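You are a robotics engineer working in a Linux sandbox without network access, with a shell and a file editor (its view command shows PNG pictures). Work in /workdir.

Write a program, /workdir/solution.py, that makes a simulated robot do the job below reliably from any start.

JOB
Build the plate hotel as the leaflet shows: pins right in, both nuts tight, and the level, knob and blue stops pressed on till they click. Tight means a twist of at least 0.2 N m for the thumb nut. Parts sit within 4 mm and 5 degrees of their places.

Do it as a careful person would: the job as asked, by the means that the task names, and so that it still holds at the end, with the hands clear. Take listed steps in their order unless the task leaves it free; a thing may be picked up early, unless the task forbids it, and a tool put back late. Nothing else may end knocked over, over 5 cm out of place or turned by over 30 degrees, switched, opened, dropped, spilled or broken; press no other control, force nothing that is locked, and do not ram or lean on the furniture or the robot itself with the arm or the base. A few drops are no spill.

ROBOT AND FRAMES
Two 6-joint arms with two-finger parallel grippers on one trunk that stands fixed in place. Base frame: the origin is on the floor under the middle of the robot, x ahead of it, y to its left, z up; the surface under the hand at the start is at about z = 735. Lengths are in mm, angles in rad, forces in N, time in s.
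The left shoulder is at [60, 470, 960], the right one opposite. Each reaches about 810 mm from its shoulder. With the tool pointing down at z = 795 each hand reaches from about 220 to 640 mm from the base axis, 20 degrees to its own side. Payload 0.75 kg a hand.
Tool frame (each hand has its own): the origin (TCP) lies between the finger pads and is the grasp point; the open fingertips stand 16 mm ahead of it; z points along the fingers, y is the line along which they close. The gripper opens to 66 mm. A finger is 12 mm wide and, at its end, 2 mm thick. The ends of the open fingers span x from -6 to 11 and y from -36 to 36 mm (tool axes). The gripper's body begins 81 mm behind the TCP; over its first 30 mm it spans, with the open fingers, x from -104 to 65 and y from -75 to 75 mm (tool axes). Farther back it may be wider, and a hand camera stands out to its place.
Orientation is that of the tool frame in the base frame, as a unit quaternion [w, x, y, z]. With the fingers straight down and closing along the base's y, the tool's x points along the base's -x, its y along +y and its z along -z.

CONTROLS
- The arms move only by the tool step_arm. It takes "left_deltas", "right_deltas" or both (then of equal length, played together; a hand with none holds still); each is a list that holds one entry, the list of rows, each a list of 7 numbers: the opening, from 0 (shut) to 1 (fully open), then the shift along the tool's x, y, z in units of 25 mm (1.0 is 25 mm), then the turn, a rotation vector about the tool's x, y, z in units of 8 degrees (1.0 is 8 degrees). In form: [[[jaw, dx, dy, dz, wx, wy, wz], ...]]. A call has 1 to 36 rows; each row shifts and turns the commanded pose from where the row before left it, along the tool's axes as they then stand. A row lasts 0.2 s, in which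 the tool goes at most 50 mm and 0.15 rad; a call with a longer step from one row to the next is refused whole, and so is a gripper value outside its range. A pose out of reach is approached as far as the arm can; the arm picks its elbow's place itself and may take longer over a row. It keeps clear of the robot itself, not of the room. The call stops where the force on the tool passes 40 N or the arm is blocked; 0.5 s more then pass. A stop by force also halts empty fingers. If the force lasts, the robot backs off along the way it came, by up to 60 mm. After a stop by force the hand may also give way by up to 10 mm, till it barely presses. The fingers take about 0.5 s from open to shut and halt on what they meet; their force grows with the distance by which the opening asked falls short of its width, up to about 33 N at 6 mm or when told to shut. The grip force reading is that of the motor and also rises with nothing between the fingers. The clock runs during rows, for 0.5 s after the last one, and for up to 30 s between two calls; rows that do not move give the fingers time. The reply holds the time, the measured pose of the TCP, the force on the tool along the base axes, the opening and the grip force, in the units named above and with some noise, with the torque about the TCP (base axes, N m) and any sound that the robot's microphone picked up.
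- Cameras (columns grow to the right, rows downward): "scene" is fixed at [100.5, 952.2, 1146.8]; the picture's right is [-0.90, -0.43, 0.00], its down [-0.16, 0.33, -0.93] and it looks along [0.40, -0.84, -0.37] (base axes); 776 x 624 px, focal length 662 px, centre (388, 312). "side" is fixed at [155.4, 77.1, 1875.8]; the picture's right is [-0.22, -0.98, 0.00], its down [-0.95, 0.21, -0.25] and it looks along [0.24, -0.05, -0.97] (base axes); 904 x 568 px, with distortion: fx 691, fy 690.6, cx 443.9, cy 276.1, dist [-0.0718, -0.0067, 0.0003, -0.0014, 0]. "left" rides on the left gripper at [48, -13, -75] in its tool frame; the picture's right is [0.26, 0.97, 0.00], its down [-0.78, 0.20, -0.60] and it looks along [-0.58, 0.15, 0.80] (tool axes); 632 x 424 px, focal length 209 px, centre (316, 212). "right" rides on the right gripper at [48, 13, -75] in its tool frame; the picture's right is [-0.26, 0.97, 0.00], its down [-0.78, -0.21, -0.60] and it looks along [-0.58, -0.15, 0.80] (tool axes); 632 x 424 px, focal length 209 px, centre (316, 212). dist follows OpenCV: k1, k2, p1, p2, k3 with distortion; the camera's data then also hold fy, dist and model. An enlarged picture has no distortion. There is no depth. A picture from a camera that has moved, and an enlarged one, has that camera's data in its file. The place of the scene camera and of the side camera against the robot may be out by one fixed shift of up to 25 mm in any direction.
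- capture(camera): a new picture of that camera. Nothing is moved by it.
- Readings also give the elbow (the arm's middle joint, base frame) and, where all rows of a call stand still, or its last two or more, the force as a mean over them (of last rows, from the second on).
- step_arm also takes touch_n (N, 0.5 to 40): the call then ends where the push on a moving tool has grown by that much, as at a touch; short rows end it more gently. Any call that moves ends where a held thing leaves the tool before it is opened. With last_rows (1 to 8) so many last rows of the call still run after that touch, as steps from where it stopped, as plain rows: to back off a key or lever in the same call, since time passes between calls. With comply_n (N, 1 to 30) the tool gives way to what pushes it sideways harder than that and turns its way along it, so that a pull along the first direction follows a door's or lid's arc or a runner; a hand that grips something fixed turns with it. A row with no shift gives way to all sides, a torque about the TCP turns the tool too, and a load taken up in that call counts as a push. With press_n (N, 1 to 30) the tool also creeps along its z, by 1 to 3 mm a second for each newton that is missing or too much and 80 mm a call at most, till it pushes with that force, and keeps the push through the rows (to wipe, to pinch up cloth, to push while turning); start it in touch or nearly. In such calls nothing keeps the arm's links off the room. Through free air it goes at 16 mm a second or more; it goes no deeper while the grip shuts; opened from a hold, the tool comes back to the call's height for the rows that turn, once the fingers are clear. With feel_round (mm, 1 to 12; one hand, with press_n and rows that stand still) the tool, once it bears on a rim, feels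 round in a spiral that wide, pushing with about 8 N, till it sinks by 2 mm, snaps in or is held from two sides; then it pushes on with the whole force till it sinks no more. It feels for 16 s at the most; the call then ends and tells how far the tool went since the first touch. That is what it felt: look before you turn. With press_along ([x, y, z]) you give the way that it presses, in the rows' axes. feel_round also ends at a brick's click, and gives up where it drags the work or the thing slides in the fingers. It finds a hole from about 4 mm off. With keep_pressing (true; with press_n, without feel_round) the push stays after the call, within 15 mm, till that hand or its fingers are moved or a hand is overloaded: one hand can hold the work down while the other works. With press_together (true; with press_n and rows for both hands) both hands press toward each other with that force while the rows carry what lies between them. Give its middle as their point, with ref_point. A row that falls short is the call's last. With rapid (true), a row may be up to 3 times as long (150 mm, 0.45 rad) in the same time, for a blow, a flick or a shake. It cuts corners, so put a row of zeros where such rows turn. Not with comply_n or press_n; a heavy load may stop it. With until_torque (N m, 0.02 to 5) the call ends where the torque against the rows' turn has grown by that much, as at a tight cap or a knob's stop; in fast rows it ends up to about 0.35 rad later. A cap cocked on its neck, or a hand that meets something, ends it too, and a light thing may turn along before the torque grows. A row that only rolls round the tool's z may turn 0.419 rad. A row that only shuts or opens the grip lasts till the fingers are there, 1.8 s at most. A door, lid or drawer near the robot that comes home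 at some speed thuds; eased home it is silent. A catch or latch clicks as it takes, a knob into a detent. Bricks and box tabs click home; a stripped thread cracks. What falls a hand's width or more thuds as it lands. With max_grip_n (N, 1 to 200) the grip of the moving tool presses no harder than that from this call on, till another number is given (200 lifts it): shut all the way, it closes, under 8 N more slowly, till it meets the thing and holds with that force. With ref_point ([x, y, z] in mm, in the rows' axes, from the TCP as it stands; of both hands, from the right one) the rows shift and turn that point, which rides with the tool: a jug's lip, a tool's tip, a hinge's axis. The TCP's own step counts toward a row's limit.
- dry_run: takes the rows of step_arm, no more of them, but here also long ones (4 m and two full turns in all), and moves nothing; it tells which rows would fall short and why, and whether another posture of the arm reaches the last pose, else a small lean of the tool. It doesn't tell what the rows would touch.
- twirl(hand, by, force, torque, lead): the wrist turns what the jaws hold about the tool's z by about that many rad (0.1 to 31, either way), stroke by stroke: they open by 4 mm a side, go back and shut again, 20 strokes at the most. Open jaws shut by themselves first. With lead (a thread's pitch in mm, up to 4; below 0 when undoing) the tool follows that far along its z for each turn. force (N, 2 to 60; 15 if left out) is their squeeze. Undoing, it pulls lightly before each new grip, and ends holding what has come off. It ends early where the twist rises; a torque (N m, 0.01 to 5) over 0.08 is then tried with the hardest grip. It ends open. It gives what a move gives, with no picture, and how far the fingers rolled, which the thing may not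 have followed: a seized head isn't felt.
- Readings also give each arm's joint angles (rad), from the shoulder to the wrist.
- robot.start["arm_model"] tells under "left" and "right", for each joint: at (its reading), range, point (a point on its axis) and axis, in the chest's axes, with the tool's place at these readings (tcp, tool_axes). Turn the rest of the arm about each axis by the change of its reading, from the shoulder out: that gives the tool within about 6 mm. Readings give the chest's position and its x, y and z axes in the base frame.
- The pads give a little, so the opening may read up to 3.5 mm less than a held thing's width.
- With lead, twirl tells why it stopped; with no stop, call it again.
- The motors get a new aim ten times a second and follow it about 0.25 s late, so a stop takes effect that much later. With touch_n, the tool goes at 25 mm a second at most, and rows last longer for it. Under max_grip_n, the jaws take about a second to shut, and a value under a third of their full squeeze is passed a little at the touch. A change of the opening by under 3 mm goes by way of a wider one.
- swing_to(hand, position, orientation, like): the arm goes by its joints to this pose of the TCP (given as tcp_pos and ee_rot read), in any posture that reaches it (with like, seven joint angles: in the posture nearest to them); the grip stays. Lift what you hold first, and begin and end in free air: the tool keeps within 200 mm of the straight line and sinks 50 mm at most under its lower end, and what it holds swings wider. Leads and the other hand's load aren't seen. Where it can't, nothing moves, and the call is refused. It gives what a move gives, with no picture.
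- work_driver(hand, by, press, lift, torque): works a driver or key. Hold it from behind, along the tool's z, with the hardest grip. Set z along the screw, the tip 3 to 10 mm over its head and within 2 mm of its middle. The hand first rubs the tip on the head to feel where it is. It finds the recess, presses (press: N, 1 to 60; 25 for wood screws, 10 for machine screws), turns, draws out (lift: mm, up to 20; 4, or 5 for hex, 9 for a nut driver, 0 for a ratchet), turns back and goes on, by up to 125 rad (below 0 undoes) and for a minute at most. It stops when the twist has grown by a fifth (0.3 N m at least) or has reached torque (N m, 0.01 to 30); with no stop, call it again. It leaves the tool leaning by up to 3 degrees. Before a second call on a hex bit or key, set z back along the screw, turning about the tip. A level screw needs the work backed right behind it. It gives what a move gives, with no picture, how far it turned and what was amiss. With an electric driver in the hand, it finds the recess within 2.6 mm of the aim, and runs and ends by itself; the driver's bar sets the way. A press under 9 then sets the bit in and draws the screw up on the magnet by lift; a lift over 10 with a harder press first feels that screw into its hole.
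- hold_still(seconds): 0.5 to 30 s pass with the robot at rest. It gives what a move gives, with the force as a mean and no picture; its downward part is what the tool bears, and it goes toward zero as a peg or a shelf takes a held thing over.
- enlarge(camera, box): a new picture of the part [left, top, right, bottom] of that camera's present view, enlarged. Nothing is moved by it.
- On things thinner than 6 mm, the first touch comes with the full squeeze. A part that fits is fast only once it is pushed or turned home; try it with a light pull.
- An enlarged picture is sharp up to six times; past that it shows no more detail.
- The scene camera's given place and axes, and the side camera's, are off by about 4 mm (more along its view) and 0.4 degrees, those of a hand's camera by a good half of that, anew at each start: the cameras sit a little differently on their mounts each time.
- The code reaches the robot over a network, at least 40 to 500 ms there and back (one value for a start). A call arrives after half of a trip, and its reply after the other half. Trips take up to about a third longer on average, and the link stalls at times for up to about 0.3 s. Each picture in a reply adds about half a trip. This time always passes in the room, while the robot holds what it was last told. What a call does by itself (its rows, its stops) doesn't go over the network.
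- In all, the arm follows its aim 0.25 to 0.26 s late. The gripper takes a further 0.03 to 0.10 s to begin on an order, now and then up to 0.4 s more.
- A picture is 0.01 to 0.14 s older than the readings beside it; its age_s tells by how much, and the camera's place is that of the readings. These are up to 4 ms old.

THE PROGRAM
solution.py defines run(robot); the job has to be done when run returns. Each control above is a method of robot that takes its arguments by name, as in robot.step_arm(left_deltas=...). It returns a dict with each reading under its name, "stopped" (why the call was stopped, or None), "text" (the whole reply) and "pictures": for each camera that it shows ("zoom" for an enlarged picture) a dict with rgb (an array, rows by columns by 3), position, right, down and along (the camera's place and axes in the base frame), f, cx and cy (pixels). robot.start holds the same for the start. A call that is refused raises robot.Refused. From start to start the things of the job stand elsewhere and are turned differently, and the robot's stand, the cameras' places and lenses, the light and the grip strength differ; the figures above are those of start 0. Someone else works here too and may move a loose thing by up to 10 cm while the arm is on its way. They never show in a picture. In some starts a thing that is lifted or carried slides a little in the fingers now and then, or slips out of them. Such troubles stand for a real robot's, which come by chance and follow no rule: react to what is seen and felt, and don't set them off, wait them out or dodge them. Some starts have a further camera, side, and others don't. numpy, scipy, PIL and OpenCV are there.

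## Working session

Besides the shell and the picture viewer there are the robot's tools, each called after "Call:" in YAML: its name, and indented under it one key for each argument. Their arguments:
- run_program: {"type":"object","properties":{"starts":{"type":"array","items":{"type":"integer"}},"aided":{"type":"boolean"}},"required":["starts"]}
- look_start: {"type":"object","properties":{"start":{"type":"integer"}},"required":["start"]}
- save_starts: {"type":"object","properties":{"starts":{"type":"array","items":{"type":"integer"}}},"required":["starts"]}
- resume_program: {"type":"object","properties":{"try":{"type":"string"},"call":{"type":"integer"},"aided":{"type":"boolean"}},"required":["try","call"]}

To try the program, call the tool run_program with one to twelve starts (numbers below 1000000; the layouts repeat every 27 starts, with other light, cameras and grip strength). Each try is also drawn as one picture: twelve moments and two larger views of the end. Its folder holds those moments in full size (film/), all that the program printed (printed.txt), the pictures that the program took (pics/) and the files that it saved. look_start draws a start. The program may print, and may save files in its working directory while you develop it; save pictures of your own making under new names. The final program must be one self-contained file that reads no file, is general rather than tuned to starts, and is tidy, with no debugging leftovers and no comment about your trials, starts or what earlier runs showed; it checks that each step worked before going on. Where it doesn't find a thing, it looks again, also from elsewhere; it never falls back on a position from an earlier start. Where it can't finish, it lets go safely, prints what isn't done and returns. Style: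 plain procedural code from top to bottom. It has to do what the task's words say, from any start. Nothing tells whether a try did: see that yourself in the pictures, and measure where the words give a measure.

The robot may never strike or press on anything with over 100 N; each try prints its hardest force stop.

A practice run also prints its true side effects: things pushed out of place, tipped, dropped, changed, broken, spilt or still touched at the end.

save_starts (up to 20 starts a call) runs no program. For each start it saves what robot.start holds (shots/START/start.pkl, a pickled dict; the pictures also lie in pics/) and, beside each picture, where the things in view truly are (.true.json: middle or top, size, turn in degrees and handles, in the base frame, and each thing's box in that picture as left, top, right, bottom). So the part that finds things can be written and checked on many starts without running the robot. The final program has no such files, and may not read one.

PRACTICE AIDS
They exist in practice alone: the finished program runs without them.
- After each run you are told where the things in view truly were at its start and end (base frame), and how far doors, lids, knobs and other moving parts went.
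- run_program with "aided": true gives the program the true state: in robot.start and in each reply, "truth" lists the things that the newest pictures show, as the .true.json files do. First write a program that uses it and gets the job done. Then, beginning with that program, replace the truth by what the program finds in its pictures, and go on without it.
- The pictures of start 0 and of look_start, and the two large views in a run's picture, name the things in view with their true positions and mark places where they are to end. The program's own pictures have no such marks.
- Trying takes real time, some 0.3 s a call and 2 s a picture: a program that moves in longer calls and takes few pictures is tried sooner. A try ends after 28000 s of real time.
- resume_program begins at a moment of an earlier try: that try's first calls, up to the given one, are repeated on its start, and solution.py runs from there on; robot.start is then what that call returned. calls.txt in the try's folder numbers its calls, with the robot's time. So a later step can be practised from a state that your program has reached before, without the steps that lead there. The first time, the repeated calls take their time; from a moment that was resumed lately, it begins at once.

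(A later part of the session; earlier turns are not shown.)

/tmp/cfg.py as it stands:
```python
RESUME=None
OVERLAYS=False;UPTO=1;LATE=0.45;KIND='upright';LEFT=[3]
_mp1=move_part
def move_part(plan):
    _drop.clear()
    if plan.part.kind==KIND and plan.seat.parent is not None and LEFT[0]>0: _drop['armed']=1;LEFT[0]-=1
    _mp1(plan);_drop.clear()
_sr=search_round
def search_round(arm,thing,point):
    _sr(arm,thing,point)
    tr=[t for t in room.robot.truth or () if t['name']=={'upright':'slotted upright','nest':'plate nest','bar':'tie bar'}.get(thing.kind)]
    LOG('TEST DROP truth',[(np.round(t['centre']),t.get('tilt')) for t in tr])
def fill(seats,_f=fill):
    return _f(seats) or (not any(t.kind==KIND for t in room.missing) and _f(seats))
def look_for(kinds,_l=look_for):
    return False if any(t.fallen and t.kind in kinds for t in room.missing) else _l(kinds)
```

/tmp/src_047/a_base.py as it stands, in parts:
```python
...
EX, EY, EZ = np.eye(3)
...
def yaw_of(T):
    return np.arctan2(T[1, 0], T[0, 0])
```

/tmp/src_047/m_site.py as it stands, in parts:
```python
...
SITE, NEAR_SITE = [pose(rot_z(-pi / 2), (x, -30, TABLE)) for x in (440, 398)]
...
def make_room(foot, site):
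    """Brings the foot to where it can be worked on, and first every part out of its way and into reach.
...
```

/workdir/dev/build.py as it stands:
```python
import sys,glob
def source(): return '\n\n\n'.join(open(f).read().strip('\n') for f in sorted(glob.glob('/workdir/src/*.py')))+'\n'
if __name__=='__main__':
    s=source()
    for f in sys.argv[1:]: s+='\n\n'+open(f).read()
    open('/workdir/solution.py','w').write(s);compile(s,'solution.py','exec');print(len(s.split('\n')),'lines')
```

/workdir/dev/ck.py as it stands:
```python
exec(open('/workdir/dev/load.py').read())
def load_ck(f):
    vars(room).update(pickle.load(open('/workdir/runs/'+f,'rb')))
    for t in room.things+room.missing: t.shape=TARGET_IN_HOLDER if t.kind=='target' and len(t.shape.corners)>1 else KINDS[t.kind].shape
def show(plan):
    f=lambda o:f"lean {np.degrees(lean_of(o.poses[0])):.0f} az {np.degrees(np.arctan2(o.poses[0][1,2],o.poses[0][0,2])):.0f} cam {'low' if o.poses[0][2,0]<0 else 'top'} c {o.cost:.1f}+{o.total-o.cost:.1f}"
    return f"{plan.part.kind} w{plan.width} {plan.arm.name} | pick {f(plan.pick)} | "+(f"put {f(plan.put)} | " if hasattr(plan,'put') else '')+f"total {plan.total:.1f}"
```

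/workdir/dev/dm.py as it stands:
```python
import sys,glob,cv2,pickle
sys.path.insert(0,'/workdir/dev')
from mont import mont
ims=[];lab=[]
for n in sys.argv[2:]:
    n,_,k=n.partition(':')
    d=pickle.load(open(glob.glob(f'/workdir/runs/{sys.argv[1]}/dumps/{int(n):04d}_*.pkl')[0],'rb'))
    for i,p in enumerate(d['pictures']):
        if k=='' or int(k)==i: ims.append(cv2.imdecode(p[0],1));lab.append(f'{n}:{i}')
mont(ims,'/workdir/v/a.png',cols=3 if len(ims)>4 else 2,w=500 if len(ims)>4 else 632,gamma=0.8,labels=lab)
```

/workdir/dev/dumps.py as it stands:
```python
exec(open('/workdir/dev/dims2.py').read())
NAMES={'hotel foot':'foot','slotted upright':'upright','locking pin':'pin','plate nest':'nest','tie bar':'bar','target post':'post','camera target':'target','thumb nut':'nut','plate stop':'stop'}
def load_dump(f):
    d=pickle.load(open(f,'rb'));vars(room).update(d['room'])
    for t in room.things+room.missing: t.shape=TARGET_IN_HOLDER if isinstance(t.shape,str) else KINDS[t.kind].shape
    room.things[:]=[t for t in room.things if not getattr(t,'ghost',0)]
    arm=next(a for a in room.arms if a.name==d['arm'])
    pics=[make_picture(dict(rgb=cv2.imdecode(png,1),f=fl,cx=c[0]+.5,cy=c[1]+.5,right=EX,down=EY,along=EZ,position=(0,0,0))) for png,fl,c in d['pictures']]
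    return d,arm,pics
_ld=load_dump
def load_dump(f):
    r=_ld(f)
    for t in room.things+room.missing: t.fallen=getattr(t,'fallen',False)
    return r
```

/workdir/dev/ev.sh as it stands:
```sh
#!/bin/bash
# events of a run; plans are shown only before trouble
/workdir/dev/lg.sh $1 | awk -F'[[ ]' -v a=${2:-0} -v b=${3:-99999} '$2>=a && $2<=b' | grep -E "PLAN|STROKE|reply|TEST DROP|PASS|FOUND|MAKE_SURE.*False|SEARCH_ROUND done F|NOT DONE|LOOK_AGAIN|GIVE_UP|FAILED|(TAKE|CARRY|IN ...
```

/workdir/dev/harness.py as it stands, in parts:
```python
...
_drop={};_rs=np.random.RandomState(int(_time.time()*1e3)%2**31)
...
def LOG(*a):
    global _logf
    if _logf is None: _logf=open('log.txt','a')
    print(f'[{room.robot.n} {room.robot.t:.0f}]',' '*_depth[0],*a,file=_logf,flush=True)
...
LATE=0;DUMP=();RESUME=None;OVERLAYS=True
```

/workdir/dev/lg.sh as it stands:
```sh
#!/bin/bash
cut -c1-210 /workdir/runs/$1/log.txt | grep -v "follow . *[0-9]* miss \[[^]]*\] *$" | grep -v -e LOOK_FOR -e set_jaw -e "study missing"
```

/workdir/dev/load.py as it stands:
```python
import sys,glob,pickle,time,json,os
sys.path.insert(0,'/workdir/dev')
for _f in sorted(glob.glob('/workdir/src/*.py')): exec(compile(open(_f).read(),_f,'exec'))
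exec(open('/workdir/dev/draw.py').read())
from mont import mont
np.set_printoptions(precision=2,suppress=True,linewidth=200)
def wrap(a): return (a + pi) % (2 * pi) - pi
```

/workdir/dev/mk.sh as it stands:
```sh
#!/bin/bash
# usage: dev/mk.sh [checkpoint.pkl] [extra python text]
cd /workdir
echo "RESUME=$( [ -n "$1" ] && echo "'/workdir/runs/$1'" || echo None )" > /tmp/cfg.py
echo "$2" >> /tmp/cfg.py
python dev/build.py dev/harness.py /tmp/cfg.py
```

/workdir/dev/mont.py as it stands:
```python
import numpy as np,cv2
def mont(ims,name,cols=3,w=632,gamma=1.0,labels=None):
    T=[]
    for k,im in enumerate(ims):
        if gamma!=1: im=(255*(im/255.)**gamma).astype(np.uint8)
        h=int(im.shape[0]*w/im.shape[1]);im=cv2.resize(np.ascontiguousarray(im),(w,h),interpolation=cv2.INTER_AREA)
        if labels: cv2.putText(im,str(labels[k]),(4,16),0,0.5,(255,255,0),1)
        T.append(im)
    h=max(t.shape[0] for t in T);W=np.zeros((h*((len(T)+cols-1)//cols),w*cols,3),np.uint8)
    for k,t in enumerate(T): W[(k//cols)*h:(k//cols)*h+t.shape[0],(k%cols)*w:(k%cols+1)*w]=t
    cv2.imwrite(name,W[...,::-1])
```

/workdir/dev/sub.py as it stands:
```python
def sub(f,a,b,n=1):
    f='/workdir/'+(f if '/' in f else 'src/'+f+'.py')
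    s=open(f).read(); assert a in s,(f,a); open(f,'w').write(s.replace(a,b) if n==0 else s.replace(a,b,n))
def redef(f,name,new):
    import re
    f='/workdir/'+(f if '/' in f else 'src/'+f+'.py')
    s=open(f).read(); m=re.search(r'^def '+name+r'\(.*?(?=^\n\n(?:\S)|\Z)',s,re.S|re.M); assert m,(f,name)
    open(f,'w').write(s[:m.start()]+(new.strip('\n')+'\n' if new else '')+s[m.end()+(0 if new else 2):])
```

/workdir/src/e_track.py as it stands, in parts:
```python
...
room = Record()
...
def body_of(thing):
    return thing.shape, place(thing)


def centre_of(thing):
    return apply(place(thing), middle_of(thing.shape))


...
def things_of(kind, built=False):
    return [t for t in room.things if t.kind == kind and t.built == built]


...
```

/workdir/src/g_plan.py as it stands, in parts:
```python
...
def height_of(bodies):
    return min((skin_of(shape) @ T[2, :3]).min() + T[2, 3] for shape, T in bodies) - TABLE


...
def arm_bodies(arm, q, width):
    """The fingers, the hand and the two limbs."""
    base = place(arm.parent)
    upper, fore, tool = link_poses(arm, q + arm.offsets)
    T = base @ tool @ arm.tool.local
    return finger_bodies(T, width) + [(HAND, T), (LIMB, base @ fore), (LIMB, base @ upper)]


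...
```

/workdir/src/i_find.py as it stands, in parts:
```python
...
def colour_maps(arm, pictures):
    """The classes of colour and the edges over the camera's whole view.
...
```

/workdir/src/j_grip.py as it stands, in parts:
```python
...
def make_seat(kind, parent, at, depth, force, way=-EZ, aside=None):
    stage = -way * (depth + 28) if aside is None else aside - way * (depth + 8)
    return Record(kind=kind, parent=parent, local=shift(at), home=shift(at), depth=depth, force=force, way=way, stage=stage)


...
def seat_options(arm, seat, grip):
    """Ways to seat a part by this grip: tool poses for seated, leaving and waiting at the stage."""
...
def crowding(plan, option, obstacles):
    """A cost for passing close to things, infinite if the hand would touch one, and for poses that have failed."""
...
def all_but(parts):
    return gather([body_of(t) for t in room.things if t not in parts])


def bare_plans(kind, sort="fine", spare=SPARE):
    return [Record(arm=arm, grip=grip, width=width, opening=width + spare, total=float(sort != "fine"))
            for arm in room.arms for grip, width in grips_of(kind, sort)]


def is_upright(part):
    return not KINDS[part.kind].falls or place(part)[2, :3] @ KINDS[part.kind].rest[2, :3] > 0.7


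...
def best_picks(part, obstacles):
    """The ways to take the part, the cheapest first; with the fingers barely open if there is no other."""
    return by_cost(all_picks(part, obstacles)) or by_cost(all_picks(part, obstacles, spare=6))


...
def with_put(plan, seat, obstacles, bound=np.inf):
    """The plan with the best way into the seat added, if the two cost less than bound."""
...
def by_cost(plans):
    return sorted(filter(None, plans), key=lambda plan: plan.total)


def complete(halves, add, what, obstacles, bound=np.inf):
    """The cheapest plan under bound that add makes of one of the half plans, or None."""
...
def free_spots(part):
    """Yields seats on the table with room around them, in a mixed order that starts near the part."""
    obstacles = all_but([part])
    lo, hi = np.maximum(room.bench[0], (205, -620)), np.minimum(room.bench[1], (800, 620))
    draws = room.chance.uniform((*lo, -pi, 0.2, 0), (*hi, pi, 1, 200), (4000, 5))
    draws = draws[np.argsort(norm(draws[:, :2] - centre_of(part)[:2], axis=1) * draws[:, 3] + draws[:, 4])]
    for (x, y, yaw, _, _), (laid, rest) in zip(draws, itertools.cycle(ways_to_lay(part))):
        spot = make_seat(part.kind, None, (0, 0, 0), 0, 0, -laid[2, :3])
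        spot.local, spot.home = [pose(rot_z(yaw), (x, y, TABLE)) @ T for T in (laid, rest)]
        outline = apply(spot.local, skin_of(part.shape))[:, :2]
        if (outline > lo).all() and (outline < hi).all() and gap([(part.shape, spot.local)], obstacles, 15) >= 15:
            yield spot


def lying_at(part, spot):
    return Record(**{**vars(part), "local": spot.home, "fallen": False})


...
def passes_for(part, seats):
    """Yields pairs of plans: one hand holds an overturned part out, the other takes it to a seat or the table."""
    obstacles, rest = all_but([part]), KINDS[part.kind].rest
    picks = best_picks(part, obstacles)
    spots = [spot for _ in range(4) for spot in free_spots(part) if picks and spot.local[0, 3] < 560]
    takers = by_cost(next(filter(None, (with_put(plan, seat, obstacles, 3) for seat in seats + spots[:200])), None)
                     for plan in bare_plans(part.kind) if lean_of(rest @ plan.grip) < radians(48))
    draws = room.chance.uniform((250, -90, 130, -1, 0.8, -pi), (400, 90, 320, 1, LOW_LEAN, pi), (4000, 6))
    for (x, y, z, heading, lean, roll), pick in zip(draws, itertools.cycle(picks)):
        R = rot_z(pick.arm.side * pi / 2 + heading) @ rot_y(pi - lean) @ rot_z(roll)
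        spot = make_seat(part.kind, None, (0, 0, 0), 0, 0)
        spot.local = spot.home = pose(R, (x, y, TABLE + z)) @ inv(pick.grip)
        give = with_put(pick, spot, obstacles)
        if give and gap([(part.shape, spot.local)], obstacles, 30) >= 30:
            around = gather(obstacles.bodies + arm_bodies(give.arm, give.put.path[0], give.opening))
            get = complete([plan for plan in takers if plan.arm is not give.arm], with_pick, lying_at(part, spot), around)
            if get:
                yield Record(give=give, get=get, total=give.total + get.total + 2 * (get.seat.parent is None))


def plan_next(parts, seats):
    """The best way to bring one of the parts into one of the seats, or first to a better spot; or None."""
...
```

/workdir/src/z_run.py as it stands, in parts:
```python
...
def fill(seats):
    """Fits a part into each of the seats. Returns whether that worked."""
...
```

```bash
cd /workdir; cat > /tmp/t.py <<'EOF'
exec(open('/workdir/dev/ck.py').read())
for ck in ('049_start12/ck_117.pkl',):
    load_ck(ck)
    foot=things_of('foot')[0]
    seats=[make_seat("upright", foot, (x, 75.8, 14), 40, 8) for x in (-60, 60)]
    part=[p for p in things_of('upright') if centre_of(p)[0]>600][0]
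    obstacles=all_but([part])
    picks=best_picks(part,obstacles);print([show(p) for p in picks])
    puts = by_cost(with_put(plan, seat, obstacles) for plan in bare_plans('upright') for seat in seats)
    spots=list(free_spots(part))
    sec=[s for s in spots if complete(puts, with_pick, lying_at(part, s), obstacles)]
    fi=[s for s in spots if complete(picks, with_put, s, obstacles)]
    print(len(sec),len(fi),len([s for s in sec if any(s is t for t in fi)]))
    print([(s.local[:2,3].round(),round(np.degrees(yaw_of(s.local)))) for s in sec])
    print([(s.local[:2,3].round(),round(np.degrees(yaw_of(s.local)))) for s in fi])
    p=picks[0]
    for s in sec:
        for o in seat_options(p.arm,s,p.grip): print(height_of(arm_bodies(p.arm,o.path[0],p.opening)[:2]),crowding(p,o,obstacles))
    print(height_of(arm_bodies(p.arm,p.pick.path[0],p.opening)[:2]),height_of([body_of(part)]))
EOF
python /tmp/t.py
```

```text
['upright w50 right | pick lean 30 az 61 cam low c 1.3+0.2 | total 2.5', 'upright w50 right | pick lean 30 az 61 cam top c 1.1+1.1 | total 3.3', 'upright w50 right | pick lean 38 az 61 cam low c 1.2+1.5 | total 3.6']
11 5 3
[(array([648.,   4.]), 166), (array([733., -46.]), 133), (array([ 542., -498.]), 27), (array([449., 349.]), -159), (array([ 577., -494.]), 40), (array([ 462., -320.]), -150), (array([575., 276.]), 63), (array([484., 367.]), 180), (array([ 573., -488.]), 42), (array([459., 414.]), -162), (array([460., 459.]), -162)]
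[(array([ 592., -140.]), -56), (array([ 542., -498.]), 27), (array([ 577., -494.]), 40), (array([ 622., -289.]), -129), (array([ 573., -488.]), 42)]
3.005949089527462 0.7379751804917399
3.0059490895272347 0.9369140325937547
3.0059490895273484 inf
3.005949089527576 0.4363934204464795
2.50332095345766 -0.6717426088141565
```

```bash
cd /workdir; cat > /tmp/e.py <<'EOF'
exec(open('/workdir/dev/sub.py').read())
sub('j_grip','''    draws = room.chance.uniform((*lo, -pi, 0.2, 0), (*hi, pi, 1, 200), (4000, 5))
    draws = draws[np.argsort(norm(draws[:, :2] - centre_of(part)[:2], axis=1) * draws[:, 3] + draws[:, 4])]
''','''    draws = room.chance.uniform((*lo, -pi, 0.2, 0), (*hi, pi, 1, 200), (16000, 5))
    order = norm(draws[:, :2] - centre_of(part)[:2], axis=1) * draws[:, 3] + draws[:, 4]
    draws = draws[np.lexsort((order, np.arange(len(draws)) // 4000))]
''')
sub('j_grip','''    spots = [spot for _ in range(4) for spot in free_spots(part) if picks and spot.local[0, 3] < 560]
    takers = by_cost(next(filter(None, (with_put(plan, seat, obstacles, 3) for seat in seats + spots[:200])), None)
''','''    spots = list(itertools.islice((spot for spot in free_spots(part) if picks and spot.local[0, 3] < 560), 200))
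    takers = by_cost(next(filter(None, (with_put(plan, seat, obstacles, 3) for seat in seats + spots)), None)
''')
EOF
python /tmp/e.py; grep -n "free_spots" src/*.py; cat > /tmp/t.py <<'EOF'
exec(open('/workdir/dev/ck.py').read())
for ck in ('049_start12/ck_117.pkl',):
    load_ck(ck)
    foot=things_of('foot')[0]
    seats=[make_seat("upright", foot, (x, 75.8, 14), 40, 8) for x in (-60, 60)]
    for part in things_of('upright'):
        t=time.time()
        if is_upright(part):
            for k in range(3): p=plan_next([part],seats);print(ck,centre_of(part).round(),p and show(p),time.time()-t)
            continue
        ps=by_cost(itertools.islice(passes_for(part,seats),20))
        print(ck,centre_of(part).round(),len(ps),round(time.time()-t,1),[(round(p.total,1),p.get.seat.parent is not None) for p in ps[:3]])
        if ps: print('    ',show(ps[0].get))
EOF
python /tmp/t.py
```

```text
src/j_grip.py:223:def free_spots(part):
src/j_grip.py:246:    for count, spot in enumerate(free_spots(part) if picks else ()):
src/j_grip.py:261:    spots = list(itertools.islice((spot for spot in free_spots(part) if picks and spot.local[0, 3] < 560), 200))
src/k_work.py:382:        downs = filter(None, (with_put(held, spot, obstacles, 3) for spot in free_spots(part)))
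src/m_site.py:50:    spots = (spot for spot in free_spots(part) if picks and not lies_badly(lying_at(part, spot)))
049_start12/ck_117.pkl [ 530. -288.  749.] 20 3.4 [(np.float64(2.4), True), (np.float64(2.9), True), (np.float64(2.9), True)]
     upright w50 left | pick lean 46 az -82 cam top c 0.5+0.0 | put lean 53 az -0 cam top c 0.1+0.0 | total 1.0
049_start12/ck_117.pkl [651. -97. 746.] upright w50 right | pick lean 30 az 61 cam low c 1.3+0.2 | put lean 30 az 121 cam low c 0.0+0.8 | total 3.3 1.335893154144287
049_start12/ck_117.pkl [651. -97. 746.] None 4.324822187423706
049_start12/ck_117.pkl [651. -97. 746.] upright w50 right | pick lean 30 az 61 cam low c 1.3+0.2 | put lean 30 az 115 cam low c 0.0+0.9 | total 3.4 4.890535593032837
```

```bash
cd /workdir; cat > dev/x_drop5.py <<'EOF'
OVERLAYS=False;LATE=0.3;LEFT={'bar':1,'nest':3,'post':1}
_mp1=move_part
def move_part(plan):
    _drop.clear()
    if LEFT.get(plan.part.kind,0)>0 and plan.seat.parent is not None: _drop['armed']=1;LEFT[plan.part.kind]-=1
    _mp1(plan);_drop.clear()
_sr=search_round
def search_round(arm,thing,point):
    _sr(arm,thing,point)
    tr=[t for t in room.robot.truth or () if t['name']=={'upright':'slotted upright','nest':'plate nest','bar':'tie bar','post':'target post'}.get(thing.kind) and norm(np.subtract(t['centre'],point)[:2])<250]
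    LOG('TEST DROP truth',[(np.round(t['centre']).tolist(),t.get('tilt')) for t in tr])
def steps():
    foot = things_of("foot")[0]
    yield "uprights", [make_seat("upright", foot, (x, 75.8, 14), 40, 8) for x in (-60, 60)]
    yield "pins", [make_seat("pin", foot, (x, 61.8, 34), 29, 8, EY) for x in (-60, 60)]
    yield "tie bar", [make_seat("bar", foot, (0, 75.8, 199.2), 23, 5)]
    uprights = things_of("upright", True)
    yield "nests", [make_seat("nest", u, (0, -93.1, 49.9), 21.8, 4, aside=-25 * EY) for u in uprights]
    yield "post", [make_seat("post", foot, (138, -59.8, 14), 16, 10)]
def build():
    make_room(things_of("foot")[0], SITE)
    for name, seats in steps():
        if not fill(seats): print("Not done:", name)
EOF
bash dev/mk.sh "" "$(cat dev/x_drop5.py)"
```

```text
2753 lines
```

Call:
run_program:
  starts: [2,4,5,7,12,13,14,16]
  aided: true

```text
start 2: the program ran to its end; ended at 817 s after 544 calls; force stops 0; side effects: none; picture: runs/050_start2/film.png
truly, at the start (base frame, mm): hotel foot middle [405.0, -80.0, 762.0], turned -90.0 degrees; slotted upright middle [456.0, 214.0, 747.0], turned 8.0 degrees; locking pin middle [224.0, 45.0, 743.0], turned -104.0 degrees; plate nest middle [293.0, 202.0, 755.0], turned -72.0 degrees; plate nest middle [296.0, 378.0, 755.0], turned 104.0 degrees; slotted upright middle [428.0, -373.0, 747.0], turned 180.0 degrees; locking pin middle [248.0, -231.0, 743.0], turned -90.0 degrees; plate nest middle [282.0, -325.0, 755.0], turned -82.0 degrees; plate nest middle [286.0, -483.0, 755.0], turned -61.0 degrees; tie bar middle [222.0, -91.0, 746.0], turned -110.0 degrees; target post middle [489.0, -574.0, 764.0], turned -27.0 degrees; camera target middle [517.0, -513.0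, 771.0], turned 12.0 degrees; thumb nut middle [600.0, -59.0, 744.0], turned -81.0 degrees; plate stop middle [600.0, 217.0, 744.0], turned -34.0 degrees; plate stop middle [532.0, 196.0, 744.0], turned -17.0 degrees; thumb nut middle [545.0, -297.0, 744.0], turned 114.0 degrees
truly, at the end (base frame, mm): hotel foot middle [405.0, -80.0, 762.0], turned -90.0 degrees; slotted upright middle [474.0, -20.0, 853.0], turned -90.0 degrees; locking pin middle [465.0, -20.0, 768.0], turned -89.0 degrees; plate nest middle [292.0, 198.0, 755.0], turned -73.0 degrees; plate nest middle [387.0, -20.0, 816.0], turned -90.0 degrees; slotted upright middle [474.0, -140.0, 853.0], turned -90.0 degrees; locking pin middle [465.0, -140.0, 768.0], turned -90.0 degrees; plate nest middle [282.0, -325.0, 755.0], turned -82.0 degrees; plate nest middle [387.0, -140.0, 816.0], turned -90.0 degrees; tie bar middle [477.0, -81.0, 945.0], turned -90.0 degrees; target post middle [345.0, -218.0, 778.0], turned -90.0 degrees; camera target middle [517.0, -513.0, 771.0], turned 12.0 degrees; thumb nut middle [594.0, -137.0, 744.0], turned -68.0 degrees; plate stop middle [600.0, 217.0, 744.0], turned -34.0 degrees; plate stop middle [532.0, 196.0, 744.0], turned -17.0 degrees; thumb nut middle [545.0, -297.0, 744.0], turned 114.0 degrees
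calls 544 t 817 built 8

start 4: the program ran to its end; ended at 1051 s after 556 calls; force stops 0; side effects: none; picture: runs/050_start4/film.png
truly, at the start (base frame, mm): hotel foot middle [455.0, -30.0, 762.0], turned -90.0 degrees; slotted upright middle [481.0, 298.0, 747.0], turned -10.0 degrees; locking pin middle [305.0, 153.0, 743.0], turned -110.0 degrees; plate nest middle [324.0, 245.0, 755.0], turned -97.0 degrees; plate nest middle [325.0, 445.0, 755.0], turned -62.0 degrees; slotted upright middle [485.0, -339.0, 747.0], turned 180.0 degrees; locking pin middle [292.0, -170.0, 743.0], turned -80.0 degrees; plate nest middle [338.0, -276.0, 755.0], turned -99.0 degrees; plate nest middle [343.0, -453.0, 755.0], turned 77.0 degrees; tie bar middle [270.0, -44.0, 746.0], turned -71.0 degrees; target post middle [649.0, -155.0, 764.0], turned 139.0 degrees; camera target middle [669.0, -485.0, 771.0], turned -30.0 degrees; thumb nut middle [605.0, 167.0, 744.0], turned -45.0 degrees; plate stop middle [550.0, 256.0, 744.0], turned -95.0 degrees; plate stop middle [560.0, 206.0, 744.0], turned 173.0 degrees; thumb nut middle [680.0, -249.0, 744.0], turned 10.0 degrees
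truly, at the end (base frame, mm): hotel foot middle [455.0, -30.0, 762.0], turned -90.0 degrees; slotted upright middle [524.0, 30.0, 853.0], turned -90.0 degrees; locking pin middle [515.0, 30.0, 768.0], turned -89.0 degrees; plate nest middle [437.0, 29.0, 816.0], turned -90.0 degrees; plate nest middle [325.0, 445.0, 755.0], turned -62.0 degrees; slotted upright middle [524.0, -90.0, 853.0], turned -90.0 degrees; locking pin middle [514.0, -90.0, 768.0], turned -89.0 degrees; plate nest middle [335.0, -283.0, 755.0], turned -99.0 degrees; plate nest middle [437.0, -90.0, 816.0], turned -90.0 degrees; tie bar middle [527.0, -30.0, 945.0], turned -91.0 degrees; target post middle [395.0, -168.0, 778.0], turned 90.0 degrees; camera target middle [669.0, -485.0, 771.0], turned -30.0 degrees; thumb nut middle [605.0, 167.0, 744.0], turned -45.0 degrees; plate stop middle [550.0, 256.0, 744.0], turned -95.0 degrees; plate stop middle [560.0, 206.0, 744.0], turned 173.0 degrees; thumb nut middle [680.0, -249.0, 744.0], turned 10.0 degrees
calls 556 t 1050 built 8

start 5: the program ran to its end; ended at 866 s after 511 calls; force stops 0; side effects: none; picture: runs/050_start5/film.png
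truly, at the start (base frame, mm): hotel foot middle [455.0, -30.0, 762.0], turned -90.0 degrees; slotted upright middle [496.0, 264.0, 747.0], turned 4.0 degrees; locking pin middle [296.0, 148.0, 743.0], turned -91.0 degrees; plate nest middle [322.0, 246.0, 755.0], turned 75.0 degrees; plate nest middle [320.0, 443.0, 755.0], turned 5.0 degrees; slotted upright middle [492.0, -323.0, 747.0], turned -180.0 degrees; locking pin middle [303.0, -189.0, 743.0], turned -81.0 degrees; plate nest middle [334.0, -305.0, 755.0], turned -114.0 degrees; plate nest middle [332.0, -505.0, 755.0], turned -77.0 degrees; tie bar middle [268.0, -45.0, 746.0], turned -97.0 degrees; target post middle [485.0, -537.0, 764.0], turned -66.0 degrees; camera target middle [572.0, -422.0, 771.0], turned -4.0 degrees; thumb nut middle [617.0, 118.0, 744.0], turned -43.0 degrees; plate stop middle [570.0, 168.0, 744.0], turned -2.0 degrees; plate stop middle [586.0, 302.0, 744.0], turned -94.0 degrees; thumb nut middle [550.0, -269.0, 744.0], turned -145.0 degrees
truly, at the end (base frame, mm): hotel foot middle [455.0, -30.0, 762.0], turned -90.0 degrees; slotted upright middle [524.0, 30.0, 853.0], turned -90.0 degrees; locking pin middle [515.0, 30.0, 768.0], turned -89.0 degrees; plate nest middle [437.0, 30.0, 816.0], turned -90.0 degrees; plate nest middle [320.0, 443.0, 755.0], turned 5.0 degrees; slotted upright middle [524.0, -90.0, 853.0], turned -90.0 degrees; locking pin middle [515.0, -90.0, 768.0], turned -90.0 degrees; plate nest middle [437.0, -90.0, 816.0], turned -90.0 degrees; plate nest middle [332.0, -505.0, 755.0], turned -77.0 degrees; tie bar middle [527.0, -29.0, 945.0], turned 91.0 degrees; target post middle [396.0, -168.0, 778.0], turned -90.0 degrees; camera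 target middle [572.0, -422.0, 771.0], turned -4.0 degrees; thumb nut middle [617.0, 118.0, 744.0], turned -43.0 degrees; plate stop middle [570.0, 168.0, 744.0], turned -2.0 degrees; plate stop middle [586.0, 302.0, 744.0], turned -94.0 degrees; thumb nut middle [550.0, -269.0, 744.0], turned -145.0 degrees
calls 511 t 866 built 8

start 7: the program ran to its end; ended at 716 s after 430 calls; force stops 0; side effects: none; picture: runs/050_start7/film.png
truly, at the start (base frame, mm): hotel foot middle [455.0, -30.0, 762.0], turned -90.0 degrees; slotted upright middle [485.0, 279.0, 747.0], turned 0.0 degrees; locking pin middle [304.0, 123.0, 743.0], turned -96.0 degrees; plate nest middle [331.0, 223.0, 755.0], turned -92.0 degrees; plate nest middle [346.0, 397.0, 755.0], turned 125.0 degrees; slotted upright middle [483.0, -332.0, 747.0], turned -178.0 degrees; locking pin middle [269.0, -152.0, 743.0], turned -80.0 degrees; plate nest middle [337.0, -279.0, 755.0], turned -83.0 degrees; plate nest middle [333.0, -422.0, 755.0], turned -88.0 degrees; tie bar middle [264.0, -23.0, 746.0], turned -87.0 degrees; target post middle [323.0, -544.0, 764.0], turned 31.0 degrees; camera target middle [479.0, -499.0, 771.0], turned 32.0 degrees; thumb nut middle [572.0, 182.0, 744.0], turned 62.0 degrees; plate stop middle [614.0, 134.0, 744.0], turned -172.0 degrees; plate stop middle [569.0, 227.0, 744.0], turned 112.0 degrees; thumb nut middle [607.0, -150.0, 744.0], turned -173.0 degrees
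truly, at the end (base frame, mm): hotel foot middle [455.0, -30.0, 762.0], turned -90.0 degrees; slotted upright middle [524.0, 30.0, 853.0], turned -90.0 degrees; locking pin middle [514.0, 30.0, 768.0], turned -89.0 degrees; plate nest middle [331.0, 221.0, 755.0], turned -92.0 degrees; plate nest middle [437.0, 29.0, 816.0], turned -90.0 degrees; slotted upright middle [524.0, -90.0, 853.0], turned -90.0 degrees; locking pin middle [515.0, -90.0, 768.0], turned -91.0 degrees; plate nest middle [437.0, -91.0, 816.0], turned -90.0 degrees; plate nest middle [333.0, -424.0, 755.0], turned -88.0 degrees; tie bar middle [526.0, -31.0, 945.0], turned -90.0 degrees; target post middle [395.0, -168.0, 778.0], turned -90.0 degrees; camera target middle [479.0, -499.0, 771.0], turned 32.0 degrees; thumb nut middle [572.0, 182.0, 744.0], turned 62.0 degrees; plate stop middle [614.0, 134.0, 744.0], turned -172.0 degrees; plate stop middle [569.0, 227.0, 744.0], turned 112.0 degrees; thumb nut middle [607.0, -150.0, 744.0], turned -173.0 degrees
calls 430 t 716 built 8

start 12: the program ran to its end; ended at 863 s after 534 calls; force stops 0; side effects: none; picture: runs/050_start12/film.png
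truly, at the start (base frame, mm): hotel foot middle [455.0, -30.0, 762.0], turned -90.0 degrees; slotted upright middle [479.0, 314.0, 747.0], turned -5.0 degrees; locking pin middle [305.0, 98.0, 743.0], turned -104.0 degrees; plate nest middle [338.0, 230.0, 755.0], turned -88.0 degrees; plate nest middle [326.0, 394.0, 755.0], turned -41.0 degrees; slotted upright middle [481.0, -322.0, 747.0], turned 178.0 degrees; locking pin middle [275.0, -133.0, 743.0], turned -90.0 degrees; plate nest middle [351.0, -269.0, 755.0], turned -87.0 degrees; plate nest middle [292.0, -430.0, 755.0], turned 177.0 degrees; tie bar middle [263.0, -19.0, 746.0], turned -85.0 degrees; target post middle [402.0, -420.0, 764.0], turned 155.0 degrees; camera target middle [647.0, -467.0, 771.0], turned 5.0 degrees; thumb nut middle [615.0, 110.0, 744.0], turned 113.0 degrees; plate stop middle [567.0, 212.0, 744.0], turned -19.0 degrees; plate stop middle [617.0, 322.0, 744.0], turned -51.0 degrees; thumb nut middle [669.0, -188.0, 744.0], turned 73.0 degrees
truly, at the end (base frame, mm): hotel foot middle [455.0, -30.0, 762.0], turned -90.0 degrees; slotted upright middle [524.0, 30.0, 853.0], turned -90.0 degrees; locking pin middle [515.0, 30.0, 768.0], turned -90.0 degrees; plate nest middle [338.0, 230.0, 755.0], turned -88.0 degrees; plate nest middle [437.0, 29.0, 816.0], turned -90.0 degrees; slotted upright middle [524.0, -90.0, 853.0], turned -90.0 degrees; locking pin middle [515.0, -90.0, 768.0], turned -91.0 degrees; plate nest middle [349.0, -276.0, 755.0], turned -87.0 degrees; plate nest middle [437.0, -90.0, 816.0], turned -90.0 degrees; tie bar middle [526.0, -31.0, 945.0], turned 90.0 degrees; target post middle [364.0, -218.0, 747.0], turned -70.0 degrees; camera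 target middle [647.0, -467.0, 771.0], turned 5.0 degrees; thumb nut middle [615.0, 110.0, 744.0], turned 113.0 degrees; plate stop middle [567.0, 212.0, 744.0], turned -19.0 degrees; plate stop middle [617.0, 322.0, 744.0], turned -51.0 degrees; thumb nut middle [669.0, -188.0, 744.0], turned 73.0 degrees
Not done: post
calls 534 t 863 built 7

start 13: the program ran to its end; ended at 962 s after 528 calls; force stops 0; side effects: none; picture: runs/050_start13/film.png
truly, at the start (base frame, mm): hotel foot middle [455.0, -30.0, 762.0], turned -90.0 degrees; slotted upright middle [501.0, 277.0, 747.0], turned 10.0 degrees; locking pin middle [296.0, 100.0, 743.0], turned -89.0 degrees; plate nest middle [312.0, 215.0, 755.0], turned 79.0 degrees; plate nest middle [339.0, 386.0, 755.0], turned -47.0 degrees; slotted upright middle [483.0, -388.0, 747.0], turned 180.0 degrees; locking pin middle [296.0, -177.0, 743.0], turned -82.0 degrees; plate nest middle [332.0, -298.0, 755.0], turned -114.0 degrees; plate nest middle [323.0, -457.0, 755.0], turned -100.0 degrees; tie bar middle [296.0, -55.0, 746.0], turned -75.0 degrees; target post middle [573.0, -535.0, 764.0], turned 76.0 degrees; camera target middle [502.0, -530.0, 771.0], turned -11.0 degrees; thumb nut middle [604.0, 128.0, 744.0], turned -158.0 degrees; plate stop middle [633.0, 217.0, 744.0], turned 95.0 degrees; plate stop middle [675.0, 237.0, 744.0], turned 164.0 degrees; thumb nut middle [610.0, -100.0, 744.0], turned -125.0 degrees
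truly, at the end (base frame, mm): hotel foot middle [455.0, -30.0, 762.0], turned -90.0 degrees; slotted upright middle [524.0, 30.0, 853.0], turned -90.0 degrees; locking pin middle [514.0, 30.0, 768.0], turned -90.0 degrees; plate nest middle [437.0, 30.0, 816.0], turned -90.0 degrees; plate nest middle [339.0, 386.0, 755.0], turned -47.0 degrees; slotted upright middle [524.0, -90.0, 853.0], turned -90.0 degrees; locking pin middle [515.0, -91.0, 768.0], turned -89.0 degrees; plate nest middle [437.0, -89.0, 816.0], turned -90.0 degrees; plate nest middle [323.0, -457.0, 755.0], turned -100.0 degrees; tie bar middle [527.0, -29.0, 945.0], turned -90.0 degrees; target post middle [395.0, -168.0, 778.0], turned 90.0 degrees; camera target middle [502.0, -530.0, 771.0], turned -11.0 degrees; thumb nut middle [604.0, 128.0, 744.0], turned -158.0 degrees; plate stop middle [633.0, 217.0, 744.0], turned 95.0 degrees; plate stop middle [675.0, 237.0, 744.0], turned 164.0 degrees; thumb nut middle [601.0, -130.0, 744.0], turned -104.0 degrees
calls 528 t 961 built 8

start 14: the program ran to its end; ended at 864 s after 513 calls; force stops 0; side effects: none; picture: runs/050_start14/film.png
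truly, at the start (base frame, mm): hotel foot middle [455.0, -80.0, 762.0], turned -90.0 degrees; slotted upright middle [473.0, 219.0, 747.0], turned 0.0 degrees; locking pin middle [261.0, 58.0, 743.0], turned -122.0 degrees; plate nest middle [325.0, 150.0, 755.0], turned -91.0 degrees; plate nest middle [446.0, 433.0, 755.0], turned -96.0 degrees; slotted upright middle [539.0, -388.0, 747.0], turned -178.0 degrees; locking pin middle [298.0, -213.0, 743.0], turned -88.0 degrees; plate nest middle [349.0, -336.0, 755.0], turned -82.0 degrees; plate nest middle [368.0, -545.0, 755.0], turned -139.0 degrees; tie bar middle [276.0, -99.0, 746.0], turned 112.0 degrees; target post middle [511.0, -563.0, 764.0], turned 118.0 degrees; camera target middle [693.0, -514.0, 771.0], turned 37.0 degrees; thumb nut middle [530.0, 167.0, 744.0], turned 107.0 degrees; plate stop middle [617.0, 128.0, 744.0], turned 28.0 degrees; plate stop middle [579.0, 183.0, 744.0], turned -168.0 degrees; thumb nut middle [602.0, -123.0, 744.0], turned -129.0 degrees
truly, at the end (base frame, mm): hotel foot middle [455.0, -80.0, 762.0], turned -90.0 degrees; slotted upright middle [524.0, -20.0, 853.0], turned -90.0 degrees; locking pin middle [515.0, -20.0, 768.0], turned -91.0 degrees; plate nest middle [437.0, -20.0, 816.0], turned -90.0 degrees; plate nest middle [446.0, 433.0, 755.0], turned -96.0 degrees; slotted upright middle [524.0, -140.0, 853.0], turned -90.0 degrees; locking pin middle [514.0, -140.0, 768.0], turned -89.0 degrees; plate nest middle [346.0, -330.0, 755.0], turned -82.0 degrees; plate nest middle [437.0, -141.0, 816.0], turned -90.0 degrees; tie bar middle [526.0, -81.0, 945.0], turned -90.0 degrees; target post middle [396.0, -218.0, 778.0], turned 90.0 degrees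; camera target middle [693.0, -514.0, 771.0], turned 37.0 degrees; thumb nut middle [530.0, 167.0, 744.0], turned 107.0 degrees; plate stop middle [617.0, 128.0, 744.0], turned 28.0 degrees; plate stop middle [579.0, 183.0, 744.0], turned -168.0 degrees; thumb nut middle [604.0, -194.0, 744.0], turned -136.0 degrees
calls 513 t 864 built 8

start 16: the program ran to its end; ended at 839 s after 543 calls; force stops 0; side effects: none; picture: runs/050_start16/film.png
truly, at the start (base frame, mm): hotel foot middle [405.0, -80.0, 762.0], turned -90.0 degrees; slotted upright middle [469.0, 222.0, 747.0], turned 6.0 degrees; locking pin middle [209.0, 67.0, 743.0], turned -90.0 degrees; plate nest middle [294.0, 154.0, 755.0], turned -91.0 degrees; plate nest middle [297.0, 335.0, 755.0], turned -93.0 degrees; slotted upright middle [477.0, -380.0, 747.0], turned -169.0 degrees; locking pin middle [232.0, -225.0, 743.0], turned -110.0 degrees; plate nest middle [278.0, -330.0, 755.0], turned -106.0 degrees; plate nest middle [293.0, -519.0, 755.0], turned -4.0 degrees; tie bar middle [243.0, -77.0, 746.0], turned -97.0 degrees; target post middle [383.0, -538.0, 764.0], turned -77.0 degrees; camera target middle [509.0, -538.0, 771.0], turned 18.0 degrees; thumb nut middle [545.0, 100.0, 744.0], turned 23.0 degrees; plate stop middle [546.0, 196.0, 744.0], turned 159.0 degrees; plate stop middle [554.0, 290.0, 744.0], turned 46.0 degrees; thumb nut middle [569.0, -240.0, 744.0], turned -127.0 degrees
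truly, at the end (base frame, mm): hotel foot middle [405.0, -80.0, 762.0], turned -90.0 degrees; slotted upright middle [474.0, -20.0, 853.0], turned -90.0 degrees; locking pin middle [464.0, -20.0, 768.0], turned -89.0 degrees; plate nest middle [294.0, 154.0, 755.0], turned -91.0 degrees; plate nest middle [387.0, -19.0, 816.0], turned -90.0 degrees; slotted upright middle [474.0, -140.0, 853.0], turned -90.0 degrees; locking pin middle [465.0, -140.0, 768.0], turned -91.0 degrees; plate nest middle [494.0, -414.0, 755.0], turned -171.0 degrees; plate nest middle [387.0, -140.0, 816.0], turned -90.0 degrees; tie bar middle [476.0, -81.0, 945.0], turned 90.0 degrees; target post middle [345.0, -218.0, 778.0], turned 90.0 degrees; camera target middle [509.0, -538.0, 771.0], turned 18.0 degrees; thumb nut middle [545.0, 100.0, 744.0], turned 23.0 degrees; plate stop middle [546.0, 196.0, 744.0], turned 159.0 degrees; plate stop middle [554.0, 290.0, 744.0], turned 46.0 degrees; thumb nut middle [569.0, -240.0, 744.0], turned -127.0 degrees
calls 543 t 839 built 8
```

```bash
cd /workdir; bash dev/ev.sh 050_start12 | cut -c1-190 | tail -22; grep -c "PASS_OVER True" runs/050_*/log.txt; ls runs/050_start12/ck_* | tail -4
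```

```text
     446 FOUND post [365 -221 746] up [0 1 -0] yaw -71
     449 MAKE_SURE post False
     455 FOUND post [367 -222 745] up [0 1 0] yaw -71
     458 MAKE_SURE post False
     458 TEST DROP truth [([364.0, -218.0, 747.0], 90)]
     458 SEARCH_ROUND done False
     458 GIVE_UP None
     470 FOUND post [364 -220 747] up [0 1 -0] yaw -71
     473 MAKE_SURE post False
     486 FOUND post [191 362 757] up [1 -0.1 0.3] yaw 18
     489 MAKE_SURE post False
     495 FOUND post [189 109 754] up [1 0.1 0.3] yaw -13
     498 MAKE_SURE post False
     511 FOUND post [364 -220 747] up [0 1 -0] yaw -71
     514 MAKE_SURE post False
     533 FOUND post [754 708 746] up [-0.1 1 0 ] yaw 80
  ok 533:None
533 PLAN None
     533 PASS begins
     533 PASS_OVER False
     534 CHECKPOINT 534 end
  ok
runs/050_start12/log.txt:0
runs/050_start13/log.txt:1
runs/050_start14/log.txt:0
runs/050_start16/log.txt:1
runs/050_start2/log.txt:0
runs/050_start4/log.txt:0
runs/050_start5/log.txt:0
runs/050_start7/log.txt:0
runs/050_start12/ck_533.pkl
runs/050_start12/ck_534.pkl
runs/050_start12/ck_62.pkl
runs/050_start12/ck_95.pkl
```

```bash
cd /workdir; python dev/t_fall2.py post '050_start12' 12:449 V 2>&1 | cut -c1-170 | awk '{for(i=1;i<=NF;i++) if($i=="match" && $(i+1)>0.55) print}' | head; python dev/dm.py 050_start12 446 449 458 533
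```

```text
(no output)
```

View /workdir/v/a.png

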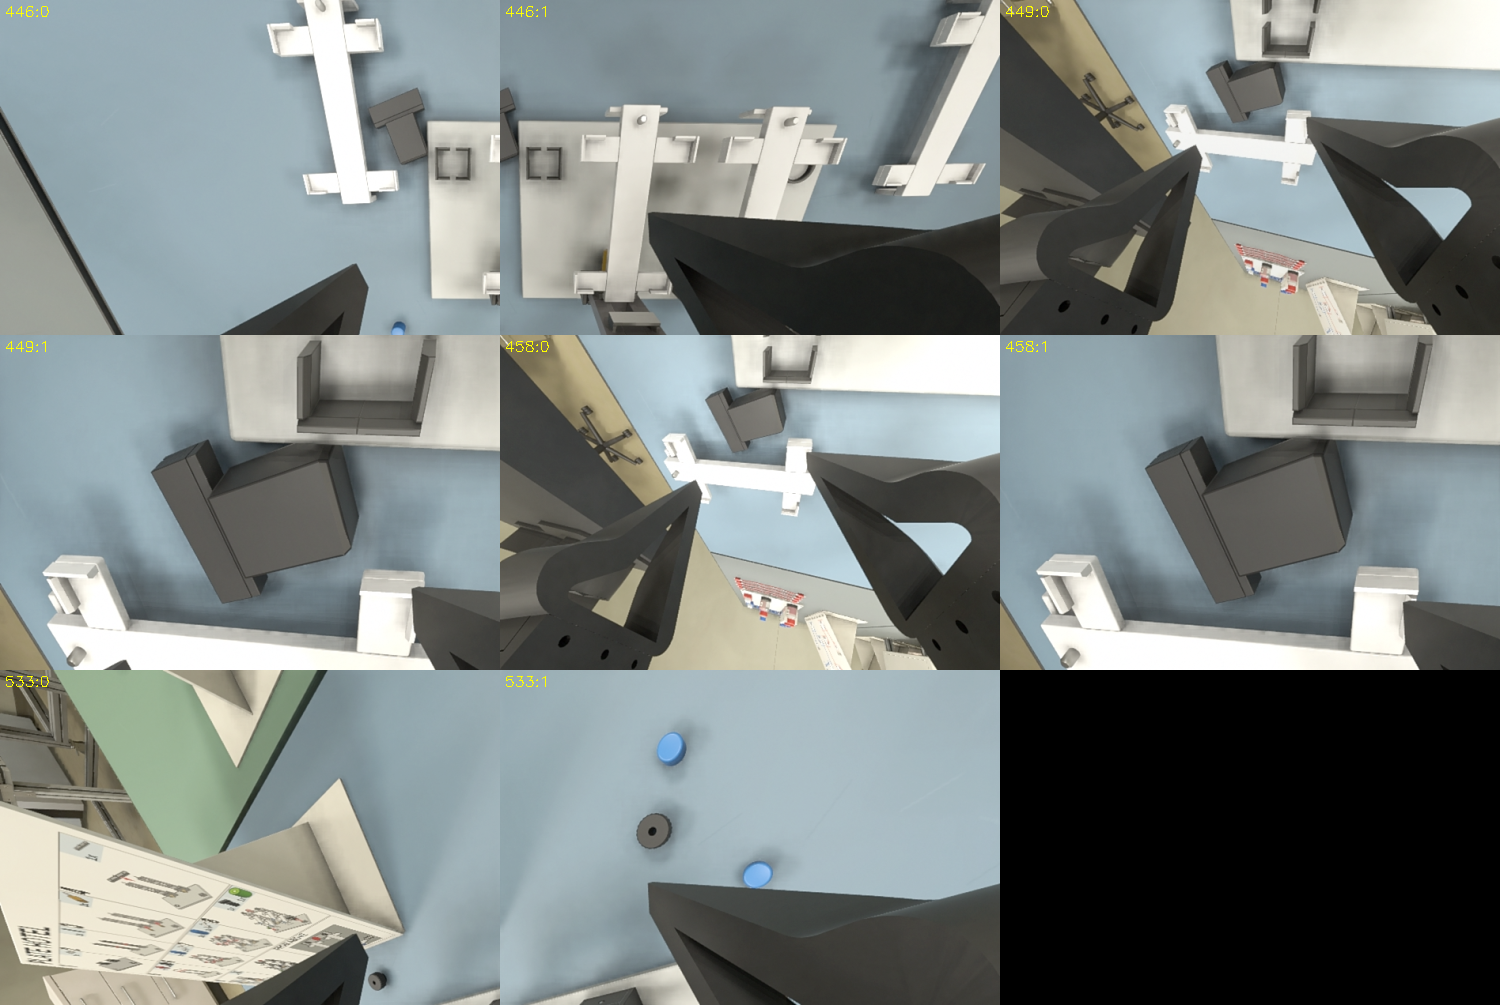

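```bash
cd /workdir; python dev/t_fall2.py post '050_start12' 12:449 V 2>&1 | cut -c1-170 | head -30; cat > /tmp/t.py <<'EOF'
exec(open('/workdir/dev/dumps.py').read())
d,arm,pics=load_dump('/workdir/runs/050_start12/dumps/0449_find_post.pkl')
maps=colour_maps(arm,pics);print(list(maps),d['near'])
im=np.hstack([np.dstack([maps['free'],maps['bare'],maps['edge']]),np.dstack([maps['dark'],maps['table'],maps['blue']])])
cv2.imwrite('/workdir/v/a.png',(im*255).astype(np.uint8)[...,::-1])
EOF
python /tmp/t.py
```

```text
12:449  r61    1s -- [([364.0, -218.0, 747.0], 90, np.float64(1.0))]
['free', 'table', 'solid', 'blue', 'dark', 'red', 'green', 'yellow', 'edge', 'bare'] (np.float64(364.86567884292936), np.float64(-220.9646554527629), np.float64(61.14073407220634))
```

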